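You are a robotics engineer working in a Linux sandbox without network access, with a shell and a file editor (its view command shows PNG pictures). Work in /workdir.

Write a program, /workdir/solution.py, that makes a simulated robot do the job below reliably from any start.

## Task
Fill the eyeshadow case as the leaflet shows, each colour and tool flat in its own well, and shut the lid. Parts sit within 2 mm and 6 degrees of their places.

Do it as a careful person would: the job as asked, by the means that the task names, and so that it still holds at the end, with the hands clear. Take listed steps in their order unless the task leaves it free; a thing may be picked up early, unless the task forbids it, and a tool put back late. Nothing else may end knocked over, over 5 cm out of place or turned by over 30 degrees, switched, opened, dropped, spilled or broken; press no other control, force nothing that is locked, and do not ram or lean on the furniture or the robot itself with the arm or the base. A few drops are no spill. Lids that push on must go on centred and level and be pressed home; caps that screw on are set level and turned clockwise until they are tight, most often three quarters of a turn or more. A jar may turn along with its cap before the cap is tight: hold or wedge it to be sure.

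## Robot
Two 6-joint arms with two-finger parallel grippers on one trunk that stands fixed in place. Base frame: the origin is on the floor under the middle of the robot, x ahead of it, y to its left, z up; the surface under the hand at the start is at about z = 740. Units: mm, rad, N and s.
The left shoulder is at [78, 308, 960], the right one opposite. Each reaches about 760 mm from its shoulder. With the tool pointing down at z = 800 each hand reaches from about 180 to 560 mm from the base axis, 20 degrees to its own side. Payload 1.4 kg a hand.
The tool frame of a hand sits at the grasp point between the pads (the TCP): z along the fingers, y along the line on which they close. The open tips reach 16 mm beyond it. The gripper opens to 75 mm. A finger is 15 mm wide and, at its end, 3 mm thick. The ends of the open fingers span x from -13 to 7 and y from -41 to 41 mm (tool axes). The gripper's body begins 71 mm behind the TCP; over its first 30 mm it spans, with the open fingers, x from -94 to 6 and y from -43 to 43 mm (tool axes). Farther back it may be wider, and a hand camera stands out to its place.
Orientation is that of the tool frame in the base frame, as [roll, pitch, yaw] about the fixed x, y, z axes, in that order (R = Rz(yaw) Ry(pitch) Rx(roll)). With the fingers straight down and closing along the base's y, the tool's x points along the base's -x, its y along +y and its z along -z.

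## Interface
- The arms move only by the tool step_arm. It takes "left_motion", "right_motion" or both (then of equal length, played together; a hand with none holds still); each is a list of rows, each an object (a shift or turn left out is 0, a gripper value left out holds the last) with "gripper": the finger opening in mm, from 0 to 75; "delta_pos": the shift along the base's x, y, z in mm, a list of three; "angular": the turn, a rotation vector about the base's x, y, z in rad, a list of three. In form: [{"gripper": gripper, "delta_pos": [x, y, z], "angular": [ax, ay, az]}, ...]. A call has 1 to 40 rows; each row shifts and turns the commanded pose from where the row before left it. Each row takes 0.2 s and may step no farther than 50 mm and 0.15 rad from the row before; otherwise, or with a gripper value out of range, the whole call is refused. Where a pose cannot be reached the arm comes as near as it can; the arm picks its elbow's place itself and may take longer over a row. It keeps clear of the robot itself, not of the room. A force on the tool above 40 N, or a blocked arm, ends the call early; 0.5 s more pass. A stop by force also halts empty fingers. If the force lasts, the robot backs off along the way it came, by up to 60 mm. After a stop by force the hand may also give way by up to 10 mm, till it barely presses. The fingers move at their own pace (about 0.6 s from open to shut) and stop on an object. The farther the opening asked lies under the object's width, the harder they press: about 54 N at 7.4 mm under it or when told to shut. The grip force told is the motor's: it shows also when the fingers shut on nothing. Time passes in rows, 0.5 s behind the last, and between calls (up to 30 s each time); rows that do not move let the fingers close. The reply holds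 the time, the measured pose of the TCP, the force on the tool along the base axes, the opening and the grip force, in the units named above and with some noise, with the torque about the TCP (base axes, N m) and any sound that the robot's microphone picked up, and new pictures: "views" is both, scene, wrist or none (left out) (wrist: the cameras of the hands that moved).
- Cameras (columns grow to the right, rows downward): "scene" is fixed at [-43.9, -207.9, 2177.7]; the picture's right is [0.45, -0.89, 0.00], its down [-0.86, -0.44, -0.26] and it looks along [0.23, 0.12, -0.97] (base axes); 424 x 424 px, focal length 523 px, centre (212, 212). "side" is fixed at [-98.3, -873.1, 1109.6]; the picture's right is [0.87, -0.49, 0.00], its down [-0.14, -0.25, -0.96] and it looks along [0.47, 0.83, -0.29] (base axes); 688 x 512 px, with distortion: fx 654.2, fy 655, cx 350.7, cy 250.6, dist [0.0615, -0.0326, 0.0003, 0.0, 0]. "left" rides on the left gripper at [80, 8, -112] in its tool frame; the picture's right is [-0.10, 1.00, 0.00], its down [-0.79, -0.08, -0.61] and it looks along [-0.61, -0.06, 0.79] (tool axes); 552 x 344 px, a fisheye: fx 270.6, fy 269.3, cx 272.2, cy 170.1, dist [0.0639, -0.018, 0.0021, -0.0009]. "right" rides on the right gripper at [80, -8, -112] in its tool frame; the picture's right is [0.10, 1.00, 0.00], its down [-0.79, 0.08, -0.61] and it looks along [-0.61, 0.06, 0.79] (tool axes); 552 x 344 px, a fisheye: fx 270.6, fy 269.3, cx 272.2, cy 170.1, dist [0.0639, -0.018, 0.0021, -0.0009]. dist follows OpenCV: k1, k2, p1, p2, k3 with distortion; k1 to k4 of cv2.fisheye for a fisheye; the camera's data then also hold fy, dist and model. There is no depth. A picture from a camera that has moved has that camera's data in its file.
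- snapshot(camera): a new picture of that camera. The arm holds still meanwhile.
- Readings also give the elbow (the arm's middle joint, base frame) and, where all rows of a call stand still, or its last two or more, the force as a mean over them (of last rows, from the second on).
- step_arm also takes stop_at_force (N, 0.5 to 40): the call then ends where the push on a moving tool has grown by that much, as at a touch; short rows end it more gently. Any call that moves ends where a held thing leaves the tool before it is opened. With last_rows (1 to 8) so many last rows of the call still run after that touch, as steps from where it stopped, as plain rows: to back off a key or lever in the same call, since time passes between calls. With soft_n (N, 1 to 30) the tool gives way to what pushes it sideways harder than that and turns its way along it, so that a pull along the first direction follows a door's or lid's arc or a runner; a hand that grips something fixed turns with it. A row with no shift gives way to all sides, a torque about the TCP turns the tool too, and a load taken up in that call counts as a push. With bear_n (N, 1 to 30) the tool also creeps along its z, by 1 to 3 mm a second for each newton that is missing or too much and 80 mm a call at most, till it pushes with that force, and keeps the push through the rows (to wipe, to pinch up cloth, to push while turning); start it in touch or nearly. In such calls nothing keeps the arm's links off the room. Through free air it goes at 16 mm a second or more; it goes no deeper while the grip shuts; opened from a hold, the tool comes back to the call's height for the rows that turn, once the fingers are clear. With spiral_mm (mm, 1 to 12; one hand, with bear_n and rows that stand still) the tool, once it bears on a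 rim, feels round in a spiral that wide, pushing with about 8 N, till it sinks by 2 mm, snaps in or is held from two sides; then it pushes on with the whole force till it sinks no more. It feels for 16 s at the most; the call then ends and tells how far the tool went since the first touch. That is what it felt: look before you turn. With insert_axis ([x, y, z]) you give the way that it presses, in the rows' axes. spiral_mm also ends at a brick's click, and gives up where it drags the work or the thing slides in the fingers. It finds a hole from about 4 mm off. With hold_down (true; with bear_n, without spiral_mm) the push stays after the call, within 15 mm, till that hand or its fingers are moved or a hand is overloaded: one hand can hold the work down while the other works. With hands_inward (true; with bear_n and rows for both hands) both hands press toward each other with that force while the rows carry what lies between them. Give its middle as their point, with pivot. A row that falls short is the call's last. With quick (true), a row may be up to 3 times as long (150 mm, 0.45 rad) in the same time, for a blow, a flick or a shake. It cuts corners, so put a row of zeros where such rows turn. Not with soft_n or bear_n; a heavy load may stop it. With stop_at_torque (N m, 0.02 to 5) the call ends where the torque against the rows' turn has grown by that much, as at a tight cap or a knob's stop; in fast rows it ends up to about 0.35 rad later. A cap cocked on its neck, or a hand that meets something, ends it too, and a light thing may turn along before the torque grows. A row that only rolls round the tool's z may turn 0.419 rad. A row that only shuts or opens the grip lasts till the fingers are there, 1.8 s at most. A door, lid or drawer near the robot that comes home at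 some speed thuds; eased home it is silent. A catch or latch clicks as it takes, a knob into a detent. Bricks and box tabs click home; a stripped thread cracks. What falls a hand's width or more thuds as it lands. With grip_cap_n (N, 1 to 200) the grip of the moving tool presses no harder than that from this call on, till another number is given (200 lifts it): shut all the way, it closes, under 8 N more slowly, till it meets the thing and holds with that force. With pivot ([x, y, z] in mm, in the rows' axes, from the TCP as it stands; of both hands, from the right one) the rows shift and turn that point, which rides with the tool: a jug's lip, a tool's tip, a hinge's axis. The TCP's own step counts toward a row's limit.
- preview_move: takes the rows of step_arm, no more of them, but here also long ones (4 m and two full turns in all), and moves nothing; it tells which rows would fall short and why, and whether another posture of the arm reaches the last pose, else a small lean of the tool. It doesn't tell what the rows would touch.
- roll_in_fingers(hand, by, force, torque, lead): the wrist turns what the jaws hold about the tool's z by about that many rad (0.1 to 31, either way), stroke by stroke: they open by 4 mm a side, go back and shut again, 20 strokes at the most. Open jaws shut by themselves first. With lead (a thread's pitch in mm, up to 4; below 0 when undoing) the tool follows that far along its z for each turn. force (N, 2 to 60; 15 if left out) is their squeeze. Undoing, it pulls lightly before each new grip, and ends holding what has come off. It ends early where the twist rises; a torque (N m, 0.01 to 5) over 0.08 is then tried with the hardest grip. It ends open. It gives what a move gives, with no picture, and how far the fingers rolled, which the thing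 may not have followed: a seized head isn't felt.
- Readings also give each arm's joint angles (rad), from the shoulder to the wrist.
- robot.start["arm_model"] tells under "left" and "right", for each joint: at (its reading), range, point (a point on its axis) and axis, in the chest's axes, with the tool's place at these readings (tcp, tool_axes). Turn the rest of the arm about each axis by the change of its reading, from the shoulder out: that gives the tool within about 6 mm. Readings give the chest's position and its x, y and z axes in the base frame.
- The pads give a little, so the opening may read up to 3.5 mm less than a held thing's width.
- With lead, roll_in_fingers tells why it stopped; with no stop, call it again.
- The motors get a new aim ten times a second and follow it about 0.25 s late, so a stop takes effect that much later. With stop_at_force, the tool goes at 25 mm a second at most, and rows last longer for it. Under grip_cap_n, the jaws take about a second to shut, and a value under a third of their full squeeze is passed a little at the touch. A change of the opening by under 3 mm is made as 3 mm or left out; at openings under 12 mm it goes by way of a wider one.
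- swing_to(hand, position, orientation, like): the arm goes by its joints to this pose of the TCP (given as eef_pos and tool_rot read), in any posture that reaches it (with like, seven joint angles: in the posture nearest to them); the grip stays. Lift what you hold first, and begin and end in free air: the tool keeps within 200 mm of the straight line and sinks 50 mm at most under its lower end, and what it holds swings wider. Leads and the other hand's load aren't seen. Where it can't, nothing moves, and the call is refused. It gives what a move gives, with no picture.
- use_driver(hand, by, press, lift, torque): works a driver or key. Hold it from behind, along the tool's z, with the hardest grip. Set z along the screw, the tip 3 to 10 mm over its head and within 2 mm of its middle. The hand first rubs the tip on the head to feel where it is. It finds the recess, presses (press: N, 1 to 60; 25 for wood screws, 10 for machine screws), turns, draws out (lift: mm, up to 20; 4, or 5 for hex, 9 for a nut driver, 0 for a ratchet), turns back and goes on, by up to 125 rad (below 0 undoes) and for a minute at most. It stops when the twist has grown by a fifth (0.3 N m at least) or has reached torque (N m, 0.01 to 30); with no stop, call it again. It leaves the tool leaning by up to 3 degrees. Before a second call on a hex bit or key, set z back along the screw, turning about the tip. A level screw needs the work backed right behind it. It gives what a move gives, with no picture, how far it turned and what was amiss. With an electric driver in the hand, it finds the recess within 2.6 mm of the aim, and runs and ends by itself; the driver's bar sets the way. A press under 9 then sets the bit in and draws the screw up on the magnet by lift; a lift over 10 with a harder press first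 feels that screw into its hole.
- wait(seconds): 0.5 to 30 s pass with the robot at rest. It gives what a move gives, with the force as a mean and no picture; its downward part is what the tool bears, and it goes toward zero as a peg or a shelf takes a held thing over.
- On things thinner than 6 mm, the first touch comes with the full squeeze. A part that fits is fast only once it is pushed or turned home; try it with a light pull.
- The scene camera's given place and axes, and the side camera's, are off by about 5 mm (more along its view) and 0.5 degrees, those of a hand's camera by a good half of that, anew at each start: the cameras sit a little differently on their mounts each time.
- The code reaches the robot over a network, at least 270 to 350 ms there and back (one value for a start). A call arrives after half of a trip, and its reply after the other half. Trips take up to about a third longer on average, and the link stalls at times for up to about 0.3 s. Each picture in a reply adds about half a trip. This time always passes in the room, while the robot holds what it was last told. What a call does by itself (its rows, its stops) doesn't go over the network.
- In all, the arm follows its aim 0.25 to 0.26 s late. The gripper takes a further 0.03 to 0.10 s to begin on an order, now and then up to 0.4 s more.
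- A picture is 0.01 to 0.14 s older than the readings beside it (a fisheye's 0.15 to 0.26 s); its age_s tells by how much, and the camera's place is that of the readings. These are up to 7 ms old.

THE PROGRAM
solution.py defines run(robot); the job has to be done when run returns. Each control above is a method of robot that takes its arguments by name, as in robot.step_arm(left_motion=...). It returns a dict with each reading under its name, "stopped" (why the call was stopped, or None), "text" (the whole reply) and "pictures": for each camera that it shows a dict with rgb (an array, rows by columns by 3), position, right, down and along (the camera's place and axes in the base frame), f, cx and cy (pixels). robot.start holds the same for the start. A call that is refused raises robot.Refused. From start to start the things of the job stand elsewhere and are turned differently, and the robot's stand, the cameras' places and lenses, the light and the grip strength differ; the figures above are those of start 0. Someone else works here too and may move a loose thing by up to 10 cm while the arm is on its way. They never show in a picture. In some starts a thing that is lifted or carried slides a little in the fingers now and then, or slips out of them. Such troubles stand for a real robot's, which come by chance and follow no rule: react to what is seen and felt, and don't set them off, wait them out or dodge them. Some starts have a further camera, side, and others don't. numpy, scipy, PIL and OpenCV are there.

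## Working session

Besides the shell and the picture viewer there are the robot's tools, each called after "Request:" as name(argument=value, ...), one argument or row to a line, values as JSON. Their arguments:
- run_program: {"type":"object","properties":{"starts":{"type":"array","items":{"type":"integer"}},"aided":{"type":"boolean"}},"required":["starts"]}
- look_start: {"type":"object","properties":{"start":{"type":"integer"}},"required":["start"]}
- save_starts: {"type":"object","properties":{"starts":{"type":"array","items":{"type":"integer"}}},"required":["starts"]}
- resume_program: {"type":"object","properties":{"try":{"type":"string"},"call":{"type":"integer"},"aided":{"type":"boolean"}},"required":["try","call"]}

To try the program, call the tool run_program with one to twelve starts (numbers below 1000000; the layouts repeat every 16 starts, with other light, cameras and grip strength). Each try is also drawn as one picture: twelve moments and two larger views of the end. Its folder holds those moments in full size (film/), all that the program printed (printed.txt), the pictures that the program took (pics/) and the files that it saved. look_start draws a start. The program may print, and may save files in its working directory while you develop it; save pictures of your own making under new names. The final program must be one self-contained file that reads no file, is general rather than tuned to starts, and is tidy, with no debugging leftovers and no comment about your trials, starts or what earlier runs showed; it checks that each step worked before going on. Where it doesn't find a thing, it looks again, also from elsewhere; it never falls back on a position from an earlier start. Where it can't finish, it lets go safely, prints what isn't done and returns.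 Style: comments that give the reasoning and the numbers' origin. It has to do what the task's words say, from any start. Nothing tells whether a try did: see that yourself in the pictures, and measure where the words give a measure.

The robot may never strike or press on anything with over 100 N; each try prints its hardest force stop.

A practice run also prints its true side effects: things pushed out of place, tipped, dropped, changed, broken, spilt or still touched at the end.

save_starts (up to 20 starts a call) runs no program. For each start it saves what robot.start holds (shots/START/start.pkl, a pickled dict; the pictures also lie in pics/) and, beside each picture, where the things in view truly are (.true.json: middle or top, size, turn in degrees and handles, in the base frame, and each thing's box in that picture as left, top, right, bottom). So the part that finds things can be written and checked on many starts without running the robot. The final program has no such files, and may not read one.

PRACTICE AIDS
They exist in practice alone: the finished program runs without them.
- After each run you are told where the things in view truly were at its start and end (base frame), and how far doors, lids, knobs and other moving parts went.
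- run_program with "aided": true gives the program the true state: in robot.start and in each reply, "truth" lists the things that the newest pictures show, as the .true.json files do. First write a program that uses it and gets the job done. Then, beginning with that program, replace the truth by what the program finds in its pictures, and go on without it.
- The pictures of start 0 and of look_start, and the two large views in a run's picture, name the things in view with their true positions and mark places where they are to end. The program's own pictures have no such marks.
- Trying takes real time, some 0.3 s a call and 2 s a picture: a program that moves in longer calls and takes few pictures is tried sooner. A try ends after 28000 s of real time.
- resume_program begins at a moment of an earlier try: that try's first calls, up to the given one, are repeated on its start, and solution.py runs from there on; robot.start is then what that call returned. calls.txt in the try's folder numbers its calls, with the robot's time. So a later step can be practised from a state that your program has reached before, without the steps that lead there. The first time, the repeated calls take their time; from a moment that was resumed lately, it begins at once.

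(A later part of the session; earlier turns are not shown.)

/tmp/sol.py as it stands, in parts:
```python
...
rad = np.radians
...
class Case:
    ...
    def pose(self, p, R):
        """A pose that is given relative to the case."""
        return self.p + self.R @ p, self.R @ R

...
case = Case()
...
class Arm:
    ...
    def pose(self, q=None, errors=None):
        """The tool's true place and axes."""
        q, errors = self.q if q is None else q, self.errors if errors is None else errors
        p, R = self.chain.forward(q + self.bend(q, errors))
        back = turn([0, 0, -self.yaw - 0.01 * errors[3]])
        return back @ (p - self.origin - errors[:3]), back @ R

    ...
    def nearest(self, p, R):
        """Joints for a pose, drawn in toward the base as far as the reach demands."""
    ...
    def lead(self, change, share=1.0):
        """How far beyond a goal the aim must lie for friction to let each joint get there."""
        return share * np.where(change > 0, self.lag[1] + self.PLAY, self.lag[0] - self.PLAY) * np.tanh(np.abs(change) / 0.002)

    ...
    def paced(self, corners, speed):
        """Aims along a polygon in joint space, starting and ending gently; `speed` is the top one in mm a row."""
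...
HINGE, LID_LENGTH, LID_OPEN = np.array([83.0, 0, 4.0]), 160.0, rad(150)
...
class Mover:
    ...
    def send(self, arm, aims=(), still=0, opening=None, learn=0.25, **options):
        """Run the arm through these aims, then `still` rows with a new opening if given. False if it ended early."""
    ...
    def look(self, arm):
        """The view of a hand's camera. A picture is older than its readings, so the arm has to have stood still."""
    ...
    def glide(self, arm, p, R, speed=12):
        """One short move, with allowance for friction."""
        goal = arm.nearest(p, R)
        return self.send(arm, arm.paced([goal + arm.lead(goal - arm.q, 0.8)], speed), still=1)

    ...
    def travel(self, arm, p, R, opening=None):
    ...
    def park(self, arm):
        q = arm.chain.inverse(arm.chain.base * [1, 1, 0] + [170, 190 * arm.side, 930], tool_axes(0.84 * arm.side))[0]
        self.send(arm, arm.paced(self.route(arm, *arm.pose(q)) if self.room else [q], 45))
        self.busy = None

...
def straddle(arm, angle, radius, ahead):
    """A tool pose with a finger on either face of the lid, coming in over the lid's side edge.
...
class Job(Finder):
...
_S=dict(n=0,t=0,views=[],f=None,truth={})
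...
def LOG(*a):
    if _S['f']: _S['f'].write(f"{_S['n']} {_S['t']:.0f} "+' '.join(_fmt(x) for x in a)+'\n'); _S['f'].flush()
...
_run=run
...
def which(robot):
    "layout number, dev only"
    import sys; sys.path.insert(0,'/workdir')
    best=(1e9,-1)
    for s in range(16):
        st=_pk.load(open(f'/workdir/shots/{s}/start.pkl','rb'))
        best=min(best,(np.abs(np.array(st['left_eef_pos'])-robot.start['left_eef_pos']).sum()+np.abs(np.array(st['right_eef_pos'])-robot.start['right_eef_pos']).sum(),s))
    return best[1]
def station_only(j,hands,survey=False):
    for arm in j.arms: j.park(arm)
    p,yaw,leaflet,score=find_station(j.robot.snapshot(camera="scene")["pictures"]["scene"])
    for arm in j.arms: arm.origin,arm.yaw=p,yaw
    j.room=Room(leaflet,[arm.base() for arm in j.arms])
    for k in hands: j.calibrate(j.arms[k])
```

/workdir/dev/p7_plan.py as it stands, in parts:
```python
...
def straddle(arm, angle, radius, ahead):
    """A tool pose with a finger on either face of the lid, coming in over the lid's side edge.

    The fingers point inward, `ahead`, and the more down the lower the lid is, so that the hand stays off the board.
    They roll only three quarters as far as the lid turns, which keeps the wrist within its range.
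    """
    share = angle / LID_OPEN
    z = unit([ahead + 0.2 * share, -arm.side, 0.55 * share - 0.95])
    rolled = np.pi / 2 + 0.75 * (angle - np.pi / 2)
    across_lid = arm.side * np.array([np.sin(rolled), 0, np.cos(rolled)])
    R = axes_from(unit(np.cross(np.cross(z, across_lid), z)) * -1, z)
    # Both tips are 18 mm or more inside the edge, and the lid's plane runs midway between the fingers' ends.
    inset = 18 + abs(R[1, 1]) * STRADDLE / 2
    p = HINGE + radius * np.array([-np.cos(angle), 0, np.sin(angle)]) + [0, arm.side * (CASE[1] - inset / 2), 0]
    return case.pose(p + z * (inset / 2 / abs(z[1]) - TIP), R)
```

```bash
cd /workdir; cat dev/p8_find.py dev/p9_job.py; echo ------; cat dev/devtail.py dev/t_lid.py dev/build.py
```

```text
# ---------------------------------------------------------------- seeing where things are

class Finder(Mover):
    """The arms as carriers of their cameras, and a memory of what these have seen."""

    def __init__(self, robot):
        super().__init__(robot)
        self.seen = []  # for each loose thing its possible poses, best first

    def set_up(self):
        for arm in self.arms:
            self.park(arm)
        for _ in range(3):
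            p, yaw, leaflet, score = find_station(self.robot.snapshot(camera="scene")["pictures"]["scene"])
            if score > 0.45:
                break
        else:
            raise Stuck("the case is not in the scene camera's picture")
        LOG('station', p, yaw, leaflet, score) #DEV
        for arm in self.arms:
            arm.origin, arm.yaw = p, yaw
        case.p, case.R = np.zeros(3), np.eye(3)
        self.room = Room(leaflet, [arm.base() for arm in self.arms])
        for arm in self.arms:
            self.calibrate(arm)

    def calibrate(self, arm):
        """Learn the arm's and the camera's errors: from the fingers over the light board, then from the case."""
        def from_above(x, y, z, yaw, opening, pitch=0):
            p = np.array([x, y * arm.side, z], float)
            poses = [(p, tool_axes(arm.bearing(p) + yaw * arm.side, rad(a))) for a in range(pitch, 50, 4)]
            self.travel(arm, *min(poses, key=lambda pose: arm.effort(*pose)), opening)
            return self.look(arm)

        fingers = [from_above(-30, 250, 110, 0.3, 75)]
        self.grip(arm, 30)
        fingers.append(self.look(arm))
        arm.find_fingers(fingers[0])
        cases = []
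        for stop in ((0, 70, 130, 0, 45), (-10, 60, 75, 0.8, 45), (0, 40, 70, -0.5, 45), (-10, 110, 65, 1.3, 45),
                     (10, 100, 100, -1.0, 45), (30, 10, 60, 0.2, 45, 24), (20, 130, 50, 0.4, 45)):
            cases.append(from_above(*stop))
            arm.find_case(cases[-1], 40 if len(cases) == 1 else 16)
            arm.calibrate(cases, fingers, (14, 8, 5))
        misfit = arm.calibrate(cases, fingers, (3, 3))
        LOG('calibrated', arm.name, misfit, arm.errors) #DEV
        if misfit > 1.0:
            raise Stuck(f"the {arm.name} camera does not agree with its arm")
        arm.learnt = arm.errors.copy()
        for view in fingers[:1] + cases[::2]:
            arm.place(view)
            view.board = board_colour(view) if board_colour(view) is not None else view.board
            self.note(view)
        for x, y in ((200, 250), (-70, 280), (-90, 90)):
            self.note(self.look_at(arm, np.array([x, y * arm.side, BOARD_Z]), 270))

    def note(self, view, near=None, radius=0.0):
        """Enter the things in a picture, or those round a place; better sights replace earlier ones of the same spot."""
        found = [fits for fits in find_pans(view, near, radius) + find_tools(view)
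                 if all(np.linalg.norm(fits[0].p - case.seat(name)[0]) > 8 for name in self.room.filled)]
        for fits in found:
            # The leaflet's drawings and the robot's own parts can look like pans.
            fits[0].doubt += 3 * (self.room.fixed(fits[0].p) < -3)
            same = [old for old in self.seen if np.linalg.norm(old[0].p - fits[0].p) < 14]
            if all(fits[0].doubt < old[0].doubt + 1.5 * (near is not None) for old in same):
                self.seen = [old for old in self.seen if all(old is not s for s in same)] + [fits]
        self.forget()
        LOG('note', [(f[0].name, *f[0].p.round().astype(int).tolist(), round(np.degrees(f[0].tilt)), str(round(f[0].doubt, 1))) for f in found if f[0].doubt < 5]) #DEV
        return found

    def forget(self, place=None):
        """Drop what was seen at a place, and renew the list of what the hands must keep off."""
        if place is not None:
            self.seen = [fits for fits in self.seen if np.linalg.norm((fits[0].p - place)[:2]) > 14]
        best = {fit.name: fit for fit in sorted((fits[0] for fits in self.seen), key=lambda f: -f.doubt) if fit.name not in self.room.filled}
        self.room.loose = [f[0] for f in self.seen if f[0].doubt < (5 if f[0] is best.get(f[0].name) else 3)]

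    def nearer_arm(self, p):
        return min(self.arms, key=lambda arm: np.linalg.norm((p - arm.base())[:2]) - 60 * (arm is self.busy))

    def inspect(self, fits):
        """Look at a thing from near, and from a second side if one picture leaves its pose open. None if it is gone."""
        arm, sights = self.nearer_arm(fits[0].p), []
        arm.errors = arm.learnt.copy()
        for _ in range(3):
            place, rivals = fits[0].p, [f for f in fits if f.cost < fits[0].cost + 12]
            self.forget(place)
            self.room.loose.append(fits[0])
            view = self.look_at(arm, place, facing=[f.R[:, 2] for f in rivals[:2]], unlike=[s.view.p for s in sights or fits[0].sights],
                                opening=max(arm.opening, 45))
            new = [f for f in self.note(view, place, 110) if np.linalg.norm(f[0].p - place) < 16]
            if not new:
                return None
            new = min(new, key=lambda f: f[0].doubt + (f[0].name != fits[0].name))
            sights = [s for s in sights if new[0].shape is fits[0].shape] + new[0].sights[-1:]
            if len(sights) == 1:
                if new[0].flat and fits[0].flat and new[0].name == fits[0].name != "metal" and new[0].floor == fits[0].floor:
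                    return new[0]
                fits = new
                continue
            joint = [rest(f.shape, sights, f.p, f.R) for f in new + ([] if new[0].shape.tool else fits)]
            fits = sorted((named(f) for f in joint if f), key=lambda f: f.cost) or new
            if fits[0].support > 0.7 and fits[0].name != "well":
                self.forget(place)
                self.seen.append(fits[:1])
                self.forget()
                return fits[0]
            fits, sights = new, sights[-1:]
        return fits[0]

    def search(self, last):
        """Pictures of all the table within reach, beginning where a thing was last known to be; then from other sides."""
        places = [np.array([x, y, BOARD_Z]) for x in (-150, -20, 110, 240) for y in np.arange(-420, 421, 140.0)]
        places = [p for p in places if self.room.fixed(p + 12 * UP) > -30 and min(np.linalg.norm(p - a.base()) for a in self.arms) < 760]
        places = [last] * 2 + sorted(places, key=lambda p: np.linalg.norm(p - last))
        eyes = []
        for place in places * 2:
            arm = self.nearer_arm(place)
            arm.errors = arm.learnt.copy()
            try:
                view = self.look_at(arm, place, 215, unlike=[eye for at, eye in eyes if at is place], opening=max(arm.opening, 45))
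            except Stuck:
                continue
            eyes.append((place, view.p))
            yield view

    def find(self, name, last):
        """A thing's pose from near; or that of a pan of its shape which shows only its metal back."""
        views, limit = self.search(last), 4.0
        for _ in range(80):
            spots = [fits for fits in self.seen if fits[0].shape is SHAPE[name] and fits[0].name in (name, "metal")]
            spots = sorted(spots, key=lambda fits: fits[0].doubt + 1.5 * (fits[0].name != name))
            if spots and spots[0][0].doubt + 1.5 * (spots[0][0].name != name) < limit:
                last = spots[0][0].p
                try:
                    fit = self.inspect(spots[0])
                except Stuck:
                    self.forget(last)
                    continue
                if fit and fit.shape is SHAPE[name] and fit.name in (name, "metal") and fit.doubt < 5:
                    return fit
                if fit and fit.name in (name, "metal"):
                    self.forget(fit.p)
                if fit is None and spots[0][0].doubt < 3:
                    views = self.search(last)
                continue
            view = next(views, None)
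            if view is None:
                break
            self.note(view)
            limit = min(limit + 0.25, 7)
        raise Stuck(f"the {name} is not to be seen")

    def trim(self, arm, view, but=None):
        return arm.trim(view, [name for name in WELL if name not in self.room.filled and name != but])

    def find_case(self, arm):
        """Look for the case from higher up, as far round its last place as it may have been moved."""
        for distance in (260, 330):
            view = self.look_at(arm, case.p, distance)
            edge = placed(case_outline(case.local(view.p))[::3], np.zeros(3), case.R)
            case.p, yaw, _ = match(view, [(cv2.GaussianBlur(view.grey, (0, 0), 2), edge)], around(case.p[0], 120, 5),
                                   around(case.p[1], 120, 5), around(0, 0.6, 0.04), 6)
            case.R = turn(yaw * UP) @ case.R
            LOG('case found at', case.p, yaw) #DEV
            if self.trim(arm, view):
                return
        raise Stuck("the case is not to be seen")

    def sits(self, arm, view, name):
        """Whether a thing lies in its well, by this picture and, if that leaves it open, by more from other sides.

        In the well it has 1 mm of play. With an edge on the rim it would be 3.8 mm higher at that side.
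        """
        shape, sights, eyes = SHAPE[name], [], []
        while True:
            fit = seated(self.trim(arm, view, name), name)
            if fit:
                sights += fit.sights
                rise, off = misplaced(Fit(shape, sights, WELL[name], SEATED, AT_WELL, WELL_Z, 0.4, 0.4), name)
                LOG('sits?', name, len(sights), 'rise', rise, 'off', off, fit.p - WELL[name], np.degrees(fit.R[:2, 2]), fit.grow, fit.support) #DEV
                # One picture cannot tell a raised end of a tool from one that lies aside.
                if len(sights) > shape.tool and max(rise, off) < 1.5 + 0.2 * len(sights):
                    self.forget(case.seat(name)[0])
                    self.room.filled.append(name)
                    return True
                if len(sights) > shape.tool and max(rise, off) > 5 - len(sights):
                    return False
            else: #DEV
                LOG('sits?', name, 'no outline') #DEV
            eyes.append(view.p)
            if len(eyes) == 2 + bool(sights):
                return False
            view = self.look_at(arm, case.seat(name)[0], 150, facing=[unit([-0.6, 0, 1])] * shape.tool, unlike=eyes, opening=max(arm.opening, 45))


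AT_WELL = np.array([3, 3, 3, 12, 12, 4])


def seated(view, name):
    """A thing at its well, in a view that is relative to the case; None if it does not show there."""
    fit = view and follow(view, SHAPE[name], WELL[name], SEATED, (7, 4, 2.5), AT_WELL, floor=WELL_Z, dark=True)
    return fit if fit and fit.sights[0].shown > 0.6 and named(fit).name == name else None


def misplaced(fit, name):
    """By how many mm a thing at its well is higher at one side, and off the middle."""
    return np.ptp(fit.shape.corners @ fit.R[2]), np.linalg.norm((fit.p - WELL[name])[:2])


# ---------------------------------------------------------------- the job

SQUEEZE = 6.0  # mm under a thing's width: some 35 N


def name_clash(fit, name):
    """Whether a face is plainly of another colour than was thought."""
    return not fit.shape.tool and named(fit).name != name and fit.doubt < 3


def tip_height(p, R, width):
    """How far the fingers are from the ground under them."""
    X = p + finger_points(width) @ R.T
    return (X[:, 2] - ground(X)).min()


class Job(Finder):
    def __init__(self, robot):
        super().__init__(robot)
        self.held = None

    def spots(self, fit):
        return resting_places(self.room, self.arms, case.seat(fit.name)[0] if fit.name in WELL else fit.p, fit)

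    def plan(self, fit):
        """The best grip, and whether it leads to the well or first to a spot on the board."""
        spots = self.spots(fit)
        best = (np.inf, None, False)
        for arm in self.arms:
            after = {}
            for grip in sorted(grips(self.room, arm, fit), key=lambda g: g.cost):
                cost = grip.cost + 0.7 * (arm is not self.busy)
                if cost > best[0]:
                    break
                if grip.kind not in after:
                    ways = entries(self.room, grip, fit.name) if fit.flat and fit.name in WELL else []
                    after[grip.kind] = (ways[0][0] if ways else np.inf, True)
                    if after[grip.kind][0] > 3.5 and cost + 3.5 < best[0]:
                        aside = lay_downs(self.room, grip, spots, landings(fit))
                        after[grip.kind] = min(after[grip.kind], (aside[0][0] + 3.5 if aside else np.inf, False))
                if cost + after[grip.kind][0] < best[0]:
                    best = (cost + after[grip.kind][0], grip, after[grip.kind][1])
        LOG('plan', fit.name, best[0], best[1] and (best[1].arm.name, best[1].kind, best[1].cost), best[2]) #DEV
        return best[1], best[2]

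    def sight(self, view, grip, fit):
        """A thing's pose in the picture from just over it, which shares the arm's errors with the grip; None if it is gone."""
        (at, axes), shape = grip.found, grip.shape
        if not shape.tool and unit(view.p - at) @ axes[:, 2] < 0.35:
            return at, axes
        # The outline's size tells the height less well than the ground does.
        spread = np.array([5, 5, 0.1, 1, 1, 5]) if fit.flat else np.array([4, 4, 0.7, 3, 3, 3])
        now = follow(view, shape, at, axes, (10, 6, 3.5, 2.5), spread)
        if now is None or name_clash(now, fit.name):
            LOG('gone', now and now.name) #DEV
            return None
        turned = turn_of(now.R @ axes.T)
        LOG('sight', at, now.p - at, np.degrees(turned), now.support, now.grow) #DEV
        return now.p, turn(turned * UP * (not shape.round) if fit.flat else turned) @ axes

    def touch_down(self, arm, p, R):
        """Learn the arm's error in height here, by setting the open fingertips on the ground beside the thing."""
        self.settle(arm, p - UP * tip_height(p, R, arm.width), R, beyond=6.0)
        error = tip_height(*arm.pose(), arm.width)
        LOG('touch', error, arm.pose()[0] - p) #DEV
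        if abs(error) < 3.5:
            arm.errors[2] += error
        return error < 6

    def take(self, grip, fit):
        """Close the fingers on a thing and lift it. False if it has moved away, or is not held."""
        arm, shape = grip.arm, grip.shape
        arm.errors = arm.learnt.copy()
        back = unit(UP - grip.R[:, 2]) * max(22, shape.hull(*grip.found)[:, 2].max() - (grip.p + TIP * grip.R[:, 2])[2] + 14)
        if not self.travel(arm, grip.p + back, grip.R, grip.width + shape.slack):
            return False
        view, on_case = self.look(arm), case.distance(fit.p) < 0
        if on_case:
            self.trim(arm, view)
        pose = self.sight(view, grip, fit)
        if pose and fit.flat and not on_case:
            clear = self.touch_down(arm, *grip.tool(*pose))
            arm.place(view)
            pose = clear and self.sight(view, grip, fit)
            if not pose:
                self.glide(arm, grip.p + back, grip.R)
        if not pose:
            self.forget(fit.p)
            self.note(view, fit.p, 130)
            return False
        p, R = grip.tool(*pose)
        for _ in range(4):
            miss = self.settle(arm, p, R)
            if np.linalg.norm(miss[:2]) < 2.5 and abs(miss[2]) < (0.7 if shape.tool else 1.0):
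                break
        self.grip(arm, grip.width - SQUEEZE)
        LOG('closed', arm.width, arm.squeeze, arm.pose()[0] - p) #DEV
        self.forget(fit.p)
        self.held = grip
        if self.holding():
            grip.hold(*pose, *arm.pose())
            self.feel(self.look(arm), np.array([3, 3, 0.2, 5, 5, 2]))
            self.glide(arm, p + back, R)
        if not self.holding():
            self.let_go(shape.slack, back)
        return self.held is not None

    def holding(self):
        """The pads give, so that the opening reads up to 3.5 mm under the width; empty, they shut by SQUEEZE."""
        return bool(self.held) and -4.2 < self.held.arm.width - self.held.width < 2.5 and self.held.arm.squeeze > 4

    def let_go(self, slack, away):
        arm = self.held.arm
        p, R = arm.pose()
        self.grip(arm, self.held.width + slack)
        self.held = None
        self.glide(arm, p + away, R)

    def feel(self, view, spread):
        """Measure how the thing sits in the fingers. The pads centre it and square it to themselves."""
        grip, shape = self.held, self.held.shape
        normal = unit(grip.axes[:, 2] * [1, 0, 1])
        long = unit(np.cross(np.cross(normal, grip.axes[:, 0]), normal))
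        if not shape.round:
            long = np.array([0, np.sign(long[1]), 0]) if abs(long[1]) > 0.7 else unit(long * [1, 0, 1])
        p, R = grip.arm.pose()
        at, axes = p + R @ (grip.at * [1, 0, 1]), R @ np.c_[long, np.cross(normal, long), normal]
        grip.hold(at, axes, p, R)
        if not shape.tool and unit(view.p - at) @ axes[:, 2] < 0.35:
            return False
        fit = follow(view, shape, at, axes, (10, 6, 3.5, 2.5), spread)
        if fit is None:
            LOG('not felt') #DEV
            return False
        grip.hold(fit.p, fit.R, p, R)
        LOG('held', grip.at, grip.axes[:, 2], 'moved', fit.p - at, np.degrees(turn_of(fit.R @ axes.T)), 'grow', fit.grow, fit.support) #DEV
        return True

    def sunk(self, seat, tag): #DEV
        at, axes = self.held.thing() #DEV
        u = turn([0, 0, self.held.arm.bearing(seat)]) #DEV
        LOG(' ', tag, 'rt', (at - seat + WELL_Z * UP) @ u, 'xy', (at - seat)[:2], 'tilt', np.degrees(axes[:2, 2]).round(1), 'yaw', np.degrees(axes[0, 0]), 'tips', tip_height(*self.held.arm.pose(), self.held.width)) #DEV

    def peck(self, seat, axes, tries):
        """Lower the level thing onto its well till it goes in. It has 0.9 mm of play, about the arm's scatter."""
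        grip, arm = self.held, self.held.arm
        rim = seat - WELL_Z * UP
        p, R = grip.tool(rim, axes)
        bare = min(-WELL_Z, tip_height(p, R, grip.width))

        def is_in():
            # If the fingertips meet the case first there is nothing to feel, and the aim alone must do.
            off = grip.thing()[0] - rim
            return off[2] < -0.6 * bare and np.linalg.norm(off[:2]) < 2.5 if bare > 1.4 else np.linalg.norm(off[:2]) < 0.7

        shift = np.zeros(3)
        for _ in range(tries):
            self.settle(arm, p + shift, R, beyond=5.0)
            self.sunk(seat, 'peck') #DEV
            if self.holding() and not is_in():
                # On the rim: slide it toward the middle. The soft arm needs a long lead for that.
                off = (grip.thing()[0] - rim) * [1, 1, 0]
                goal = arm.nearest(p - 5 * unit(off) * (bare > 1.4) - 5 * UP, R)
                self.send(arm, np.linspace(arm.aim, goal + arm.lead(goal - arm.q), 6)[1:], still=1, learn=0)
                self.sunk(seat, 'slide') #DEV
                shift -= 0.35 * off
            if not self.holding() or is_in():
                break
        return self.holding() and is_in()

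    def insert(self, name):
        """Carry the held thing to its well and leave it there. False if it is lost or does not go in."""
        grip, arm = self.held, self.held.arm
        for _ in range(3):
            ways = entries(self.room, grip, name)
            if not ways:
                return False
            p, R = grip.tool(case.seat(name)[0] + 10 * UP, ways[0][1])
            if np.linalg.norm(arm.pose()[0] - p) > 20:
                self.travel(arm, p + 12 * UP, R)
            if self.holding():
                self.settle(arm, p, R)
            if not self.holding():
                return False
            view = self.look(arm)
            if not self.trim(arm, view, name):
                self.find_case(arm)
                continue
            # What slides in the fingers slides mostly down.
            self.feel(view, np.array([0.7, 0.7, 2, 5, 5, 2]))
            ways = entries(self.room, grip, name)
            if ways and self.peck(case.seat(name)[0], ways[0][1], 3):
                self.let_go(8, 24 * UP)
                return True
            if not self.holding():
                return False
        return False

    def put_down(self, fit):
        """Set the held thing on a free spot of the board, face up if the hand can turn that far."""
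        grip, arm = self.held, self.held.arm
        self.glide(arm, arm.pose()[0] + UP * max(0, 32 - arm.pose()[0][2]), arm.pose()[1])
        fit.flat = False
        ways = lay_downs(self.room, grip, self.spots(fit), landings(fit))
        if not ways:
            raise Stuck(f"there is no room to set the {fit.name} down")
        _, at, axes = ways[0]
        p, R = grip.tool(at, axes)
        LOG('put down', at, axes[:, 2], ways[0][0]) #DEV
        self.travel(arm, p + 24 * UP, R)
        for _ in range(2):
            if not self.holding() or abs(self.settle(arm, p, R)[2]) < 1.5:
                break
        self.let_go(12, 34 * unit(UP - arm.pose()[1][:, 2]))

    def fill(self, name):
        last = np.array([60, 240 if SHAPE[name].round else -260, BOARD_Z])
        for _ in range(6):
            fit = self.find(name, last)
            last = fit.p
            LOG('found', fit.name, fit.p, fit.R[:, 2], fit.floor, fit.flat, fit.doubt) #DEV
            if fit.name == name and np.linalg.norm(fit.p - case.seat(name)[0]) < 3 and self.sits(self.busy, fit.sights[-1].view, name):
                return
            grip, direct = self.plan(fit)
            if grip is None:
                raise Stuck(f"no hand can take the {name}")
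            if not self.take(grip, fit):
                continue
            if direct and self.insert(name):
                if self.sits(grip.arm, self.look(grip.arm), name):
                    return
                last = case.seat(name)[0]
                continue
            if self.holding():
                self.put_down(fit)
            else:
                LOG('LOST', grip.arm.pose()[0], grip.arm.width) #DEV
                self.let_go(grip.shape.slack, 20 * UP)
            last = grip.arm.pose()[0] * [1, 1, 0]
            self.note(self.look(grip.arm), last, 60)
        raise Stuck(f"the {name} does not go into its well")

    def do(self):
        self.set_up()
        for name in WELL:
            try:
                self.fill(name)
                LOG('DONE', name) #DEV
            except Stuck as why:
                print(why)
                LOG('FAILED', name, why) #DEV
        if self.busy:
            self.park(self.busy)


def run(robot):
    Job(robot).do()
------

# ---- development recorder
import pickle as _pk, traceback as _tb, time as _tm
np.set_printoptions(suppress=True,precision=2,linewidth=250)
_S=dict(n=0,t=0,views=[],f=None,truth={})
def _fmt(a):
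    if isinstance(a,(float,np.floating)): return f'{a:.2f}'
    if isinstance(a,(list,tuple)): return '('+' '.join(_fmt(x) for x in a)+')'
    return str(a)
def LOG(*a):
    if _S['f']: _S['f'].write(f"{_S['n']} {_S['t']:.0f} "+' '.join(_fmt(x) for x in a)+'\n'); _S['f'].flush()
class _Rec:
    def __init__(s,r): s._r=r; s.start=r.start; s.Refused=r.Refused
    def __getattr__(s,k):
        f=getattr(s._r,k)
        def g(**kw):
            if _S['t']>globals().get('CAP',1500): raise KeyboardInterrupt('CAP')
            r=f(**kw); _S['n']+=1; _S['t']=r.get('time_s',_S['t'])
            for h in HANDS:
                if h+'_contact_force' in r: _S[h+'F']=np.round(r[h+'_contact_force'])
            for t in r.get('truth') or []: _S['truth'][t['name']]=t
            odd=[l for l in r['text'].split('\n') if l.strip() and not l.startswith(('left_','right_','chest','time_s','left joints allow','right joints allow','stops so far','truth'))]
            if odd and k!='snapshot': LOG('TEXT',[l[:260] for l in odd])
            return r
        return g
_view=Arm.view
def _v(self,pic):
    v=_view(self,pic); v.call=_S['n']; v.hand=self.name; _S['views'].append(dict(call=_S['n'],hand=self.name,q=v.q,width=v.width,errors=self.errors.copy(),learnt=self.learnt.copy(),board=v.board,case=(case.p.copy(),case.R.copy()),filled=list(_S['job'].room.filled),meta={k:x for k,x in pic.items() if k!='rgb'})); return v
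Arm.view=_v
_init=Mover.__init__
def _i(self,robot): _init(self,robot); _S['job']=self
Mover.__init__=_i
_run=run
def run(robot):
    _S['f']=open('log.txt','w'); t=_tm.process_time()
    try: (globals().get('experiment') or _run)(_Rec(robot))
    except KeyboardInterrupt: LOG('CAP'); print('cap')
    except Exception: LOG(_tb.format_exc()); print(_tb.format_exc()[-500:])
    LOG('END cpu',_tm.process_time()-t)
    j=_S['job']; st={k:v for k,v in robot.start.items() if k!='pictures'}
    _pk.dump(dict(start=st,views=_S['views'],origin=j.arms[0].origin,yaw=j.arms[0].yaw,leaflet=j.room.leaflet if j.room else None,learnt={a.name:a.learnt for a in j.arms},truth=_S['truth']),open('rec.pkl','wb'))
def which(robot):
    "layout number, dev only"
    import sys; sys.path.insert(0,'/workdir')
    best=(1e9,-1)
    for s in range(16):
        st=_pk.load(open(f'/workdir/shots/{s}/start.pkl','rb'))
        best=min(best,(np.abs(np.array(st['left_eef_pos'])-robot.start['left_eef_pos']).sum()+np.abs(np.array(st['right_eef_pos'])-robot.start['right_eef_pos']).sum(),s))
    return best[1]
def station_only(j,hands,survey=False):
    for arm in j.arms: j.park(arm)
    p,yaw,leaflet,score=find_station(j.robot.snapshot(camera="scene")["pictures"]["scene"])
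    for arm in j.arms: arm.origin,arm.yaw=p,yaw
    j.room=Room(leaflet,[arm.base() for arm in j.arms])
    for k in hands: j.calibrate(j.arms[k])
from lib import *
class FakeRobot: pass
for s in range(16):
    S=pickle.load(open(f'../shots/{s}/start.pkl','rb')); r=FakeRobot(); r.start=S; j=Job(r)
    p,yaw,leaf,sc=find_station(S['pictures']['scene'])
    for a in j.arms: a.origin,a.yaw=p,yaw
    j.room=Room(leaf,[a.base() for a in j.arms]); j.room.lid_open=False; out=[]
    for a in j.arms:
        for rho,ah in ((120,.2),(120,.5),(100,.5),(100,.9)):
            P=[straddle(a,rad(f),rho,ah) for f in (150,120,90,60,35,14)]
            out.append(f"{max(a.effort(*x) for x in P):.0f}/{max(j.room.crowding(*x,STRADDLE) for x in P):.0f}")
        out.append('|')
    print(s,p[:2],*out)
for a in j.arms:
  for f in (150,90,40,14):
    p,R=straddle(a,rad(f),120,.35); n=np.array([np.sin(rad(f)),0,np.cos(rad(f))]); o=[]
    for sd in(1,-1):
        X=p+np.array([[x,sd*STRADDLE/2,z] for z in np.arange(16,-50,-1.) for x in (6,-4-max(0,16-z)*.9)])@R.T; ins=X[:,1]*a.side<CASE[1]; d=((X-HINGE)@n)[ins]; o.append(('n',round(d.min()),round(d.max()),'tip',X[:2].round().tolist()))
    print(a.name,f,R[:,0],np.degrees(a.joints(p,R)[0]).round(),*o)
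import glob,sys,re,os
os.chdir(os.path.dirname(os.path.abspath(__file__)))
src=''.join(open(f).read() for f in sorted(glob.glob('p[0-9]_*.py')))
if 'final' in sys.argv: src=''.join(l for l in src.splitlines(True) if '#DEV' not in l)
else: src+=open('devtail.py').read()+''.join(open(f).read() for f in sys.argv[1:])
compile(src,'s','exec'); open('../solution.py','w').write(src); print(len(src.splitlines()),'lines')
```

```bash
cd /workdir/dev; sed -i 's/, z)) \* -1, z)/, z)), z)/' p7_plan.py; grep -n "axes_from(unit" p7_plan.py; sed -i 's/(150,120,90,60,35,14)/(150,120,90,60,35,20)/; s/(150,90,40,14)/(150,90,40,20)/' t_lid.py; time python3 t_lid.py
```

```text
164:    R = axes_from(unit(np.cross(np.cross(z, across_lid), z)), z)
0 [ 384. -110.] 4/0 4/0 4/0 5/0 | inf/0 5/0 4/0 5/0 |
1 [392. -98.] 4/0 4/0 4/0 5/0 | inf/0 4/0 4/0 5/0 |
2 [440. -20.] 4/0 4/0 4/0 5/0 | 4/0 4/0 4/0 5/0 |
3 [336. -60.] 4/0 4/0 4/0 5/0 | 4/0 inf/0 4/0 inf/0 |
4 [330.   0.] 4/0 5/0 4/0 inf/0 | 4/0 4/0 4/0 inf/0 |
5 [496. -62.] inf/0 4/0 4/0 5/0 | inf/0 4/0 4/0 5/0 |
6 [340. -60.] 4/0 4/0 4/0 5/0 | 4/0 5/0 4/0 inf/0 |
7 [ 394. -102.] 4/0 4/0 4/0 5/0 | inf/0 4/0 4/0 5/0 |
8 [ 392. -116.] 4/0 4/0 4/0 5/0 | inf/0 5/0 5/0 5/0 |
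9 [ 390. -116.] 4/0 4/0 4/0 5/0 | inf/0 5/0 5/0 5/0 |
10 [ 500. -108.] inf/0 5/0 4/0 5/0 | inf/0 5/0 4/0 5/0 |
11 [438.  40.] 4/0 4/0 4/0 5/0 | 4/0 4/0 4/0 5/0 |
12 [404. -60.] 4/0 4/0 4/0 5/0 | 5/0 4/0 4/0 5/0 |
13 [ 438. -152.] 4/0 4/0 4/0 5/0 | inf/0 inf/0 inf/0 5/0 |
14 [ 386. -110.] 4/0 4/0 4/0 5/0 | inf/0 5/0 4/0 5/0 |
15 [344. -62.] 4/0 4/0 4/0 5/0 | 4/0 5/0 4/0 inf/0 |
left 150 [-0.7  -0.11 -0.7 ] [ 14.  47. 107. -37.  46.  22.] ('n', 13, 30, 'tip', [[204.0, 116.0, 39.0], [211.0, 117.0, 46.0]]) ('n', -45, -8, 'tip', [[179.0, 91.0, 68.0], [186.0, 92.0, 75.0]])
left 90 [ 0.    0.53 -0.85] [ 23.  14. 131. -19.  55. -36.] ('n', 4, 27, 'tip', [[110.0, 120.0, 116.0], [110.0, 115.0, 124.0]]) ('n', -40, -15, 'tip', [[68.0, 105.0, 107.0], [68.0, 100.0, 115.0]])
left 40 [ 0.46  0.66 -0.59] [ 35.   6. 152. -27.  64. -64.] ('n', 17, 46, 'tip', [[17.0, 116.0, 82.0], [13.0, 110.0, 88.0]]) ('n', -26, 2, 'tip', [[-21.0, 121.0, 57.0], [-26.0, 114.0, 63.0]])
left 20 [ 0.61  0.64 -0.47] [ 39.  15. 157. -38.  67. -73.] ('n', 9, 58, 'tip', [[-4.0, 109.0, 46.0], [-11.0, 102.0, 51.0]]) ('n', -29, 20, 'tip', [[-39.0, 121.0, 18.0], [-45.0, 114.0, 22.0]])
right 150 [-0.7   0.11 -0.7 ] [ -3.  45. 108. -25.  32.   8.] ('n', -45, -8, 'tip', [[179.0, -91.0, 68.0], [186.0, -92.0, 75.0]]) ('n', 13, 30, 'tip', [[204.0, -116.0, 39.0], [211.0, -117.0, 46.0]])
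right 90 [ 0.   -0.53 -0.85] [  1.  10. 133.  -2.  39. -57.] ('n', -40, -15, 'tip', [[68.0, -105.0, 107.0], [68.0, -100.0, 115.0]]) ('n', 4, 27, 'tip', [[110.0, -120.0, 116.0], [110.0, -115.0, 124.0]])
right 40 [ 0.46 -0.66 -0.59] [  5.  -4. 157.  -5.  44. -92.] ('n', -26, 2, 'tip', [[-21.0, -121.0, 57.0], [-26.0, -114.0, 63.0]]) ('n', 17, 46, 'tip', [[17.0, -116.0, 82.0], [13.0, -110.0, 88.0]])
right 20 [ 0.61 -0.64 -0.47] [   7.    4.  164.  -19.   47. -103.] ('n', -29, 20, 'tip', [[-39.0, -121.0, 18.0], [-45.0, -114.0, 22.0]]) ('n', 9, 58, 'tip', [[-4.0, -109.0, 46.0], [-11.0, -102.0, 51.0]])
real	0m12.727s
user	0m12.274s
sys	0m0.619s
```

```bash
cd /workdir/dev; cat > e_run.py <<'EOF'

CAP=1400
def lid_test(robot,k):
    j=Job(robot); station_only(j,[k]); arm=j.arms[k]
    def pic():
        try: robot.snapshot(camera="side")
        except Exception: robot.snapshot(camera="scene")
    global STRADDLE
    STRADDLE=60.0
    p,R=straddle(arm,LID_OPEN,120,.4)
    out=case.R@np.array([0,arm.side,0.])
    j.travel(arm,p-45*R[:,2]+20*out,R,STRADDLE); j.look(arm); pic()
    j.glide(arm,p,R); j.look(arm); pic()
    for a0,a1 in ((150,110),(110,75),(75,50)):
        Q=[arm.nearest(*straddle(arm,rad(a),120,.4)) for a in np.linspace(a0,a1,5)[1:]]
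        Q=[q+arm.lead(q-q0,0.7) for q,q0 in zip(Q,[arm.q]+Q)]
        ok=j.send(arm,arm.paced(Q,12),still=2,learn=0)
        LOG('swept',a1,ok,arm.pose()[0]-straddle(arm,rad(a1),120,.4)[0],_S[arm.name+'F']); j.look(arm); pic()
    p,R=arm.pose()
    j.glide(arm,p+50*out,R,6); j.send(arm,still=5); j.look(arm); pic()
    j.park(arm); pic()
def experiment(robot):
    w=which(robot); LOG('layout',w)
    if w==0: return lid_test(robot,0)
    _run(robot)
EOF
python3 build.py e_run.py
```

```text
1911 lines
```

Request:
run_program(
  starts=[0,12,7,5],
  aided=true,
)

```text
start 0: the program ran to its end; ended at 114 s after 49 calls; force stops 0; side effects: none; picture: runs/012_start0/film.png
truly, at the start (base frame, mm): white eyeshadow pan middle [409.0, 74.0, 756.0], turned -85.0 degrees; yellow eyeshadow pan middle [584.0, 82.0, 756.0], turned 83.0 degrees; orange eyeshadow pan middle [306.0, 136.0, 756.0], turned -116.0 degrees; red eyeshadow pan middle [473.0, 132.0, 756.0], turned -11.0 degrees; pink eyeshadow pan middle [459.0, 210.0, 756.0], turned -121.0 degrees; purple eyeshadow pan middle [583.0, 199.0, 756.0], turned 98.0 degrees; green eyeshadow pan middle [473.0, 74.0, 756.0], turned 26.0 degrees; teal eyeshadow pan middle [361.0, 93.0, 756.0], turned 172.0 degrees; blue eyeshadow pan middle [288.0, 212.0, 756.0], turned 119.0 degrees; grey eyeshadow pan middle [548.0, 154.0, 756.0], turned 86.0 degrees; brown eyeshadow pan middle [271.0, 28.0, 751.0], turned 13.0 degrees; black eyeshadow pan middle [409.0, 170.0, 756.0], turned -106.0 degrees; deep pearl pan middle [290.0, -457.0, 754.0], turned 44.0 degrees; deep champagne pan middle [358.0, -453.0, 755.0], turned 158.0 degrees; deep rose pan middle [351.0, -350.0, 756.0], turned 84.0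 degrees; deep bronze pan middle [447.0, -443.0, 756.0], turned -169.0 degrees
truly, at the end (base frame, mm): white eyeshadow pan middle [409.0, 74.0, 756.0], turned -85.0 degrees; yellow eyeshadow pan middle [584.0, 82.0, 756.0], turned 83.0 degrees; orange eyeshadow pan middle [306.0, 136.0, 756.0], turned -116.0 degrees; red eyeshadow pan middle [473.0, 132.0, 756.0], turned -11.0 degrees; pink eyeshadow pan middle [459.0, 210.0, 756.0], turned -121.0 degrees; purple eyeshadow pan middle [583.0, 199.0, 756.0], turned 98.0 degrees; green eyeshadow pan middle [473.0, 74.0, 756.0], turned 26.0 degrees; teal eyeshadow pan middle [361.0, 93.0, 756.0], turned 172.0 degrees; blue eyeshadow pan middle [288.0, 212.0, 756.0], turned 119.0 degrees; grey eyeshadow pan middle [548.0, 154.0, 756.0], turned 86.0 degrees; brown eyeshadow pan middle [271.0, 28.0, 751.0], turned 13.0 degrees; black eyeshadow pan middle [409.0, 170.0, 756.0], turned -106.0 degrees; deep pearl pan middle [290.0, -458.0, 754.0], turned 44.0 degrees; deep champagne pan middle [358.0, -453.0, 755.0], turned 158.0 degrees; deep rose pan middle [351.0, -350.0, 756.0], turned 84.0 degrees; deep bronze pan middle [447.0, -443.0, 756.0], turned -169.0 degrees

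start 12: the program ran to its end; ended at 1402 s after 557 calls; force stops 0; side effects: eye green is still touched; picture: runs/012_start12/film.png
truly, at the start (base frame, mm): white eyeshadow pan middle [402.0, 188.0, 756.0], turned 113.0 degrees; yellow eyeshadow pan middle [528.0, 218.0, 756.0], turned 9.0 degrees; orange eyeshadow pan middle [452.0, 185.0, 756.0], turned 34.0 degrees; red eyeshadow pan middle [355.0, 250.0, 756.0], turned 63.0 degrees; pink eyeshadow pan middle [351.0, 193.0, 756.0], turned -135.0 degrees; purple eyeshadow pan middle [537.0, 124.0, 756.0], turned 137.0 degrees; green eyeshadow pan middle [473.0, 124.0, 756.0], turned 26.0 degrees; teal eyeshadow pan middle [283.0, 198.0, 756.0], turned -172.0 degrees; blue eyeshadow pan middle [450.0, 290.0, 751.0], turned -129.0 degrees; grey eyeshadow pan middle [594.0, 193.0, 756.0], turned 14.0 degrees; brown eyeshadow pan middle [304.0, 114.0, 756.0], turned -86.0 degrees; black eyeshadow pan middle [365.0, 110.0, 756.0], turned -100.0 degrees; deep pearl pan middle [480.0, -393.0, 756.0], turned 4.0 degrees; deep champagne pan middle [438.0, -254.0, 756.0], turned -105.0 degrees; deep rose pan middle [319.0, -403.0, 756.0], turned -115.0 degrees; deep bronze pan middle [385.0, -407.0, 754.0], turned 76.0 degrees
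truly, at the end (base frame, mm): white eyeshadow pan middle [401.0, 45.0, 760.0], turned 114.0 degrees; yellow eyeshadow pan middle [401.0, 2.0, 760.0], turned -24.0 degrees; orange eyeshadow pan middle [402.0, -39.0, 760.0], turned 33.0 degrees; red eyeshadow pan middle [402.0, -82.0, 760.0], turned 127.0 degrees; pink eyeshadow pan middle [402.0, -123.0, 760.0], turned -167.0 degrees; purple eyeshadow pan middle [402.0, -166.0, 760.0], turned 103.0 degrees; green eyeshadow pan middle [471.0, 125.0, 774.0], turned 26.0 degrees; teal eyeshadow pan middle [283.0, 198.0, 756.0], turned -172.0 degrees; blue eyeshadow pan middle [450.0, 291.0, 750.0], turned -129.0 degrees; grey eyeshadow pan middle [594.0, 193.0, 756.0], turned 14.0 degrees; brown eyeshadow pan middle [304.0, 114.0, 756.0], turned -86.0 degrees; black eyeshadow pan middle [365.0, 110.0, 756.0], turned -100.0 degrees; deep pearl pan middle [445.0, 35.0, 760.0], turned 90.0 degrees; deep champagne pan middle [445.0, -29.0, 760.0], turned -89.0 degrees; deep rose pan middle [445.0, -92.0, 760.0], turned 90.0 degrees; deep bronze pan middle [445.0, -155.0, 760.0], turned -90.0 degrees
cap

start 7: the program ran to its end; ended at 1401 s after 527 calls; force stops 0; side effects: artist case is still touched; glow rose is still touched; picture: runs/012_start7/film.png
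truly, at the start (base frame, mm): white eyeshadow pan middle [296.0, 100.0, 756.0], turned -65.0 degrees; yellow eyeshadow pan middle [525.0, 125.0, 756.0], turned -137.0 degrees; orange eyeshadow pan middle [272.0, 52.0, 751.0], turned -68.0 degrees; red eyeshadow pan middle [398.0, 77.0, 756.0], turned 138.0 degrees; pink eyeshadow pan middle [274.0, -2.0, 752.0], turned 105.0 degrees; purple eyeshadow pan middle [537.0, 200.0, 756.0], turned -144.0 degrees; green eyeshadow pan middle [473.0, 74.0, 756.0], turned 26.0 degrees; teal eyeshadow pan middle [275.0, 162.0, 753.0], turned 127.0 degrees; blue eyeshadow pan middle [473.0, 190.0, 756.0], turned -48.0 degrees; grey eyeshadow pan middle [593.0, 119.0, 756.0], turned 29.0 degrees; brown eyeshadow pan middle [294.0, 237.0, 752.0], turned 153.0 degrees; black eyeshadow pan middle [370.0, 225.0, 756.0], turned -150.0 degrees; deep pearl pan middle [340.0, -340.0, 756.0], turned -80.0 degrees; deep champagne pan middle [322.0, -416.0, 756.0], turned -105.0 degrees; deep rose pan middle [274.0, -97.0, 754.0], turned 104.0 degrees; deep bronze pan middle [401.0, -290.0, 756.0], turned -56.0 degrees
truly, at the end (base frame, mm): white eyeshadow pan middle [296.0, 100.0, 756.0], turned -65.0 degrees; yellow eyeshadow pan middle [525.0, 125.0, 756.0], turned -137.0 degrees; orange eyeshadow pan middle [269.0, 52.0, 750.0], turned -65.0 degrees; red eyeshadow pan middle [398.0, 77.0, 756.0], turned 138.0 degrees; pink eyeshadow pan middle [271.0, -2.0, 751.0], turned 107.0 degrees; purple eyeshadow pan middle [537.0, 200.0, 756.0], turned -144.0 degrees; green eyeshadow pan middle [473.0, 74.0, 756.0], turned 26.0 degrees; teal eyeshadow pan middle [274.0, 162.0, 752.0], turned 136.0 degrees; blue eyeshadow pan middle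 [473.0, 190.0, 756.0], turned -48.0 degrees; grey eyeshadow pan middle [593.0, 119.0, 756.0], turned 29.0 degrees; brown eyeshadow pan middle [294.0, 239.0, 751.0], turned 152.0 degrees; black eyeshadow pan middle [370.0, 225.0, 756.0], turned -150.0 degrees; deep pearl pan middle [446.0, -15.0, 760.0], turned -90.0 degrees; deep champagne pan middle [446.0, -79.0, 760.0], turned -90.0 degrees; deep rose pan middle [445.0, -143.0, 764.0], turned -90.0 degrees; deep bronze pan middle [401.0, -290.0, 756.0], turned -56.0 degrees
the applicator does not go into its well
cap

start 5: the program ran to its end; ended at 1401 s after 542 calls; force stops 0; side effects: none; picture: runs/012_start5/film.png
truly, at the start (base frame, mm): white eyeshadow pan middle [571.0, 154.0, 756.0], turned -174.0 degrees; yellow eyeshadow pan middle [655.0, 252.0, 756.0], turned 148.0 degrees; orange eyeshadow pan middle [601.0, 286.0, 752.0], turned -72.0 degrees; red eyeshadow pan middle [531.0, 206.0, 756.0], turned 126.0 degrees; pink eyeshadow pan middle [524.0, 257.0, 756.0], turned -170.0 degrees; purple eyeshadow pan middle [639.0, 165.0, 756.0], turned 141.0 degrees; green eyeshadow pan middle [558.0, 107.0, 756.0], turned 72.0 degrees; teal eyeshadow pan middle [425.0, 244.0, 756.0], turned 3.0 degrees; blue eyeshadow pan middle [370.0, 151.0, 751.0], turned -4.0 degrees; grey eyeshadow pan middle [601.0, 229.0, 756.0], turned -30.0 degrees; brown eyeshadow pan middle [458.0, 196.0, 756.0], turned 146.0 degrees; black eyeshadow pan middle [375.0, 241.0, 753.0], turned -95.0 degrees; deep pearl pan middle [406.0, -356.0, 756.0], turned -61.0 degrees; deep champagne pan middle [524.0, -378.0, 756.0], turned -123.0 degrees; deep rose pan middle [411.0, -298.0, 756.0],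 turned 0.0 degrees; deep bronze pan middle [372.0, -99.0, 753.0], turned -62.0 degrees
truly, at the end (base frame, mm): white eyeshadow pan middle [503.0, 46.0, 760.0], turned 171.0 degrees; yellow eyeshadow pan middle [503.0, 3.0, 760.0], turned -132.0 degrees; orange eyeshadow pan middle [601.0, 287.0, 752.0], turned -75.0 degrees; red eyeshadow pan middle [531.0, 206.0, 756.0], turned 126.0 degrees; pink eyeshadow pan middle [524.0, 257.0, 756.0], turned -170.0 degrees; purple eyeshadow pan middle [639.0, 165.0, 756.0], turned 141.0 degrees; green eyeshadow pan middle [558.0, 107.0, 756.0], turned 72.0 degrees; teal eyeshadow pan middle [425.0, 244.0, 756.0], turned 3.0 degrees; blue eyeshadow pan middle [369.0, 151.0, 750.0], turned -5.0 degrees; grey eyeshadow pan middle [601.0, 229.0, 756.0], turned -30.0 degrees; brown eyeshadow pan middle [458.0, 196.0, 756.0], turned 146.0 degrees; black eyeshadow pan middle [373.0, 241.0, 752.0], turned -98.0 degrees; deep pearl pan middle [546.0, 35.0, 760.0], turned 90.0 degrees; deep champagne pan middle [545.0, -28.0, 760.0], turned -90.0 degrees; deep rose pan middle [545.0, -91.0, 760.0], turned -90.0 degrees; deep bronze pan middle [471.0, -269.0, 756.0], turned 4.0 degrees
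no hand can take the brush
no hand can take the pencil
the bronze does not go into its well
cap
```

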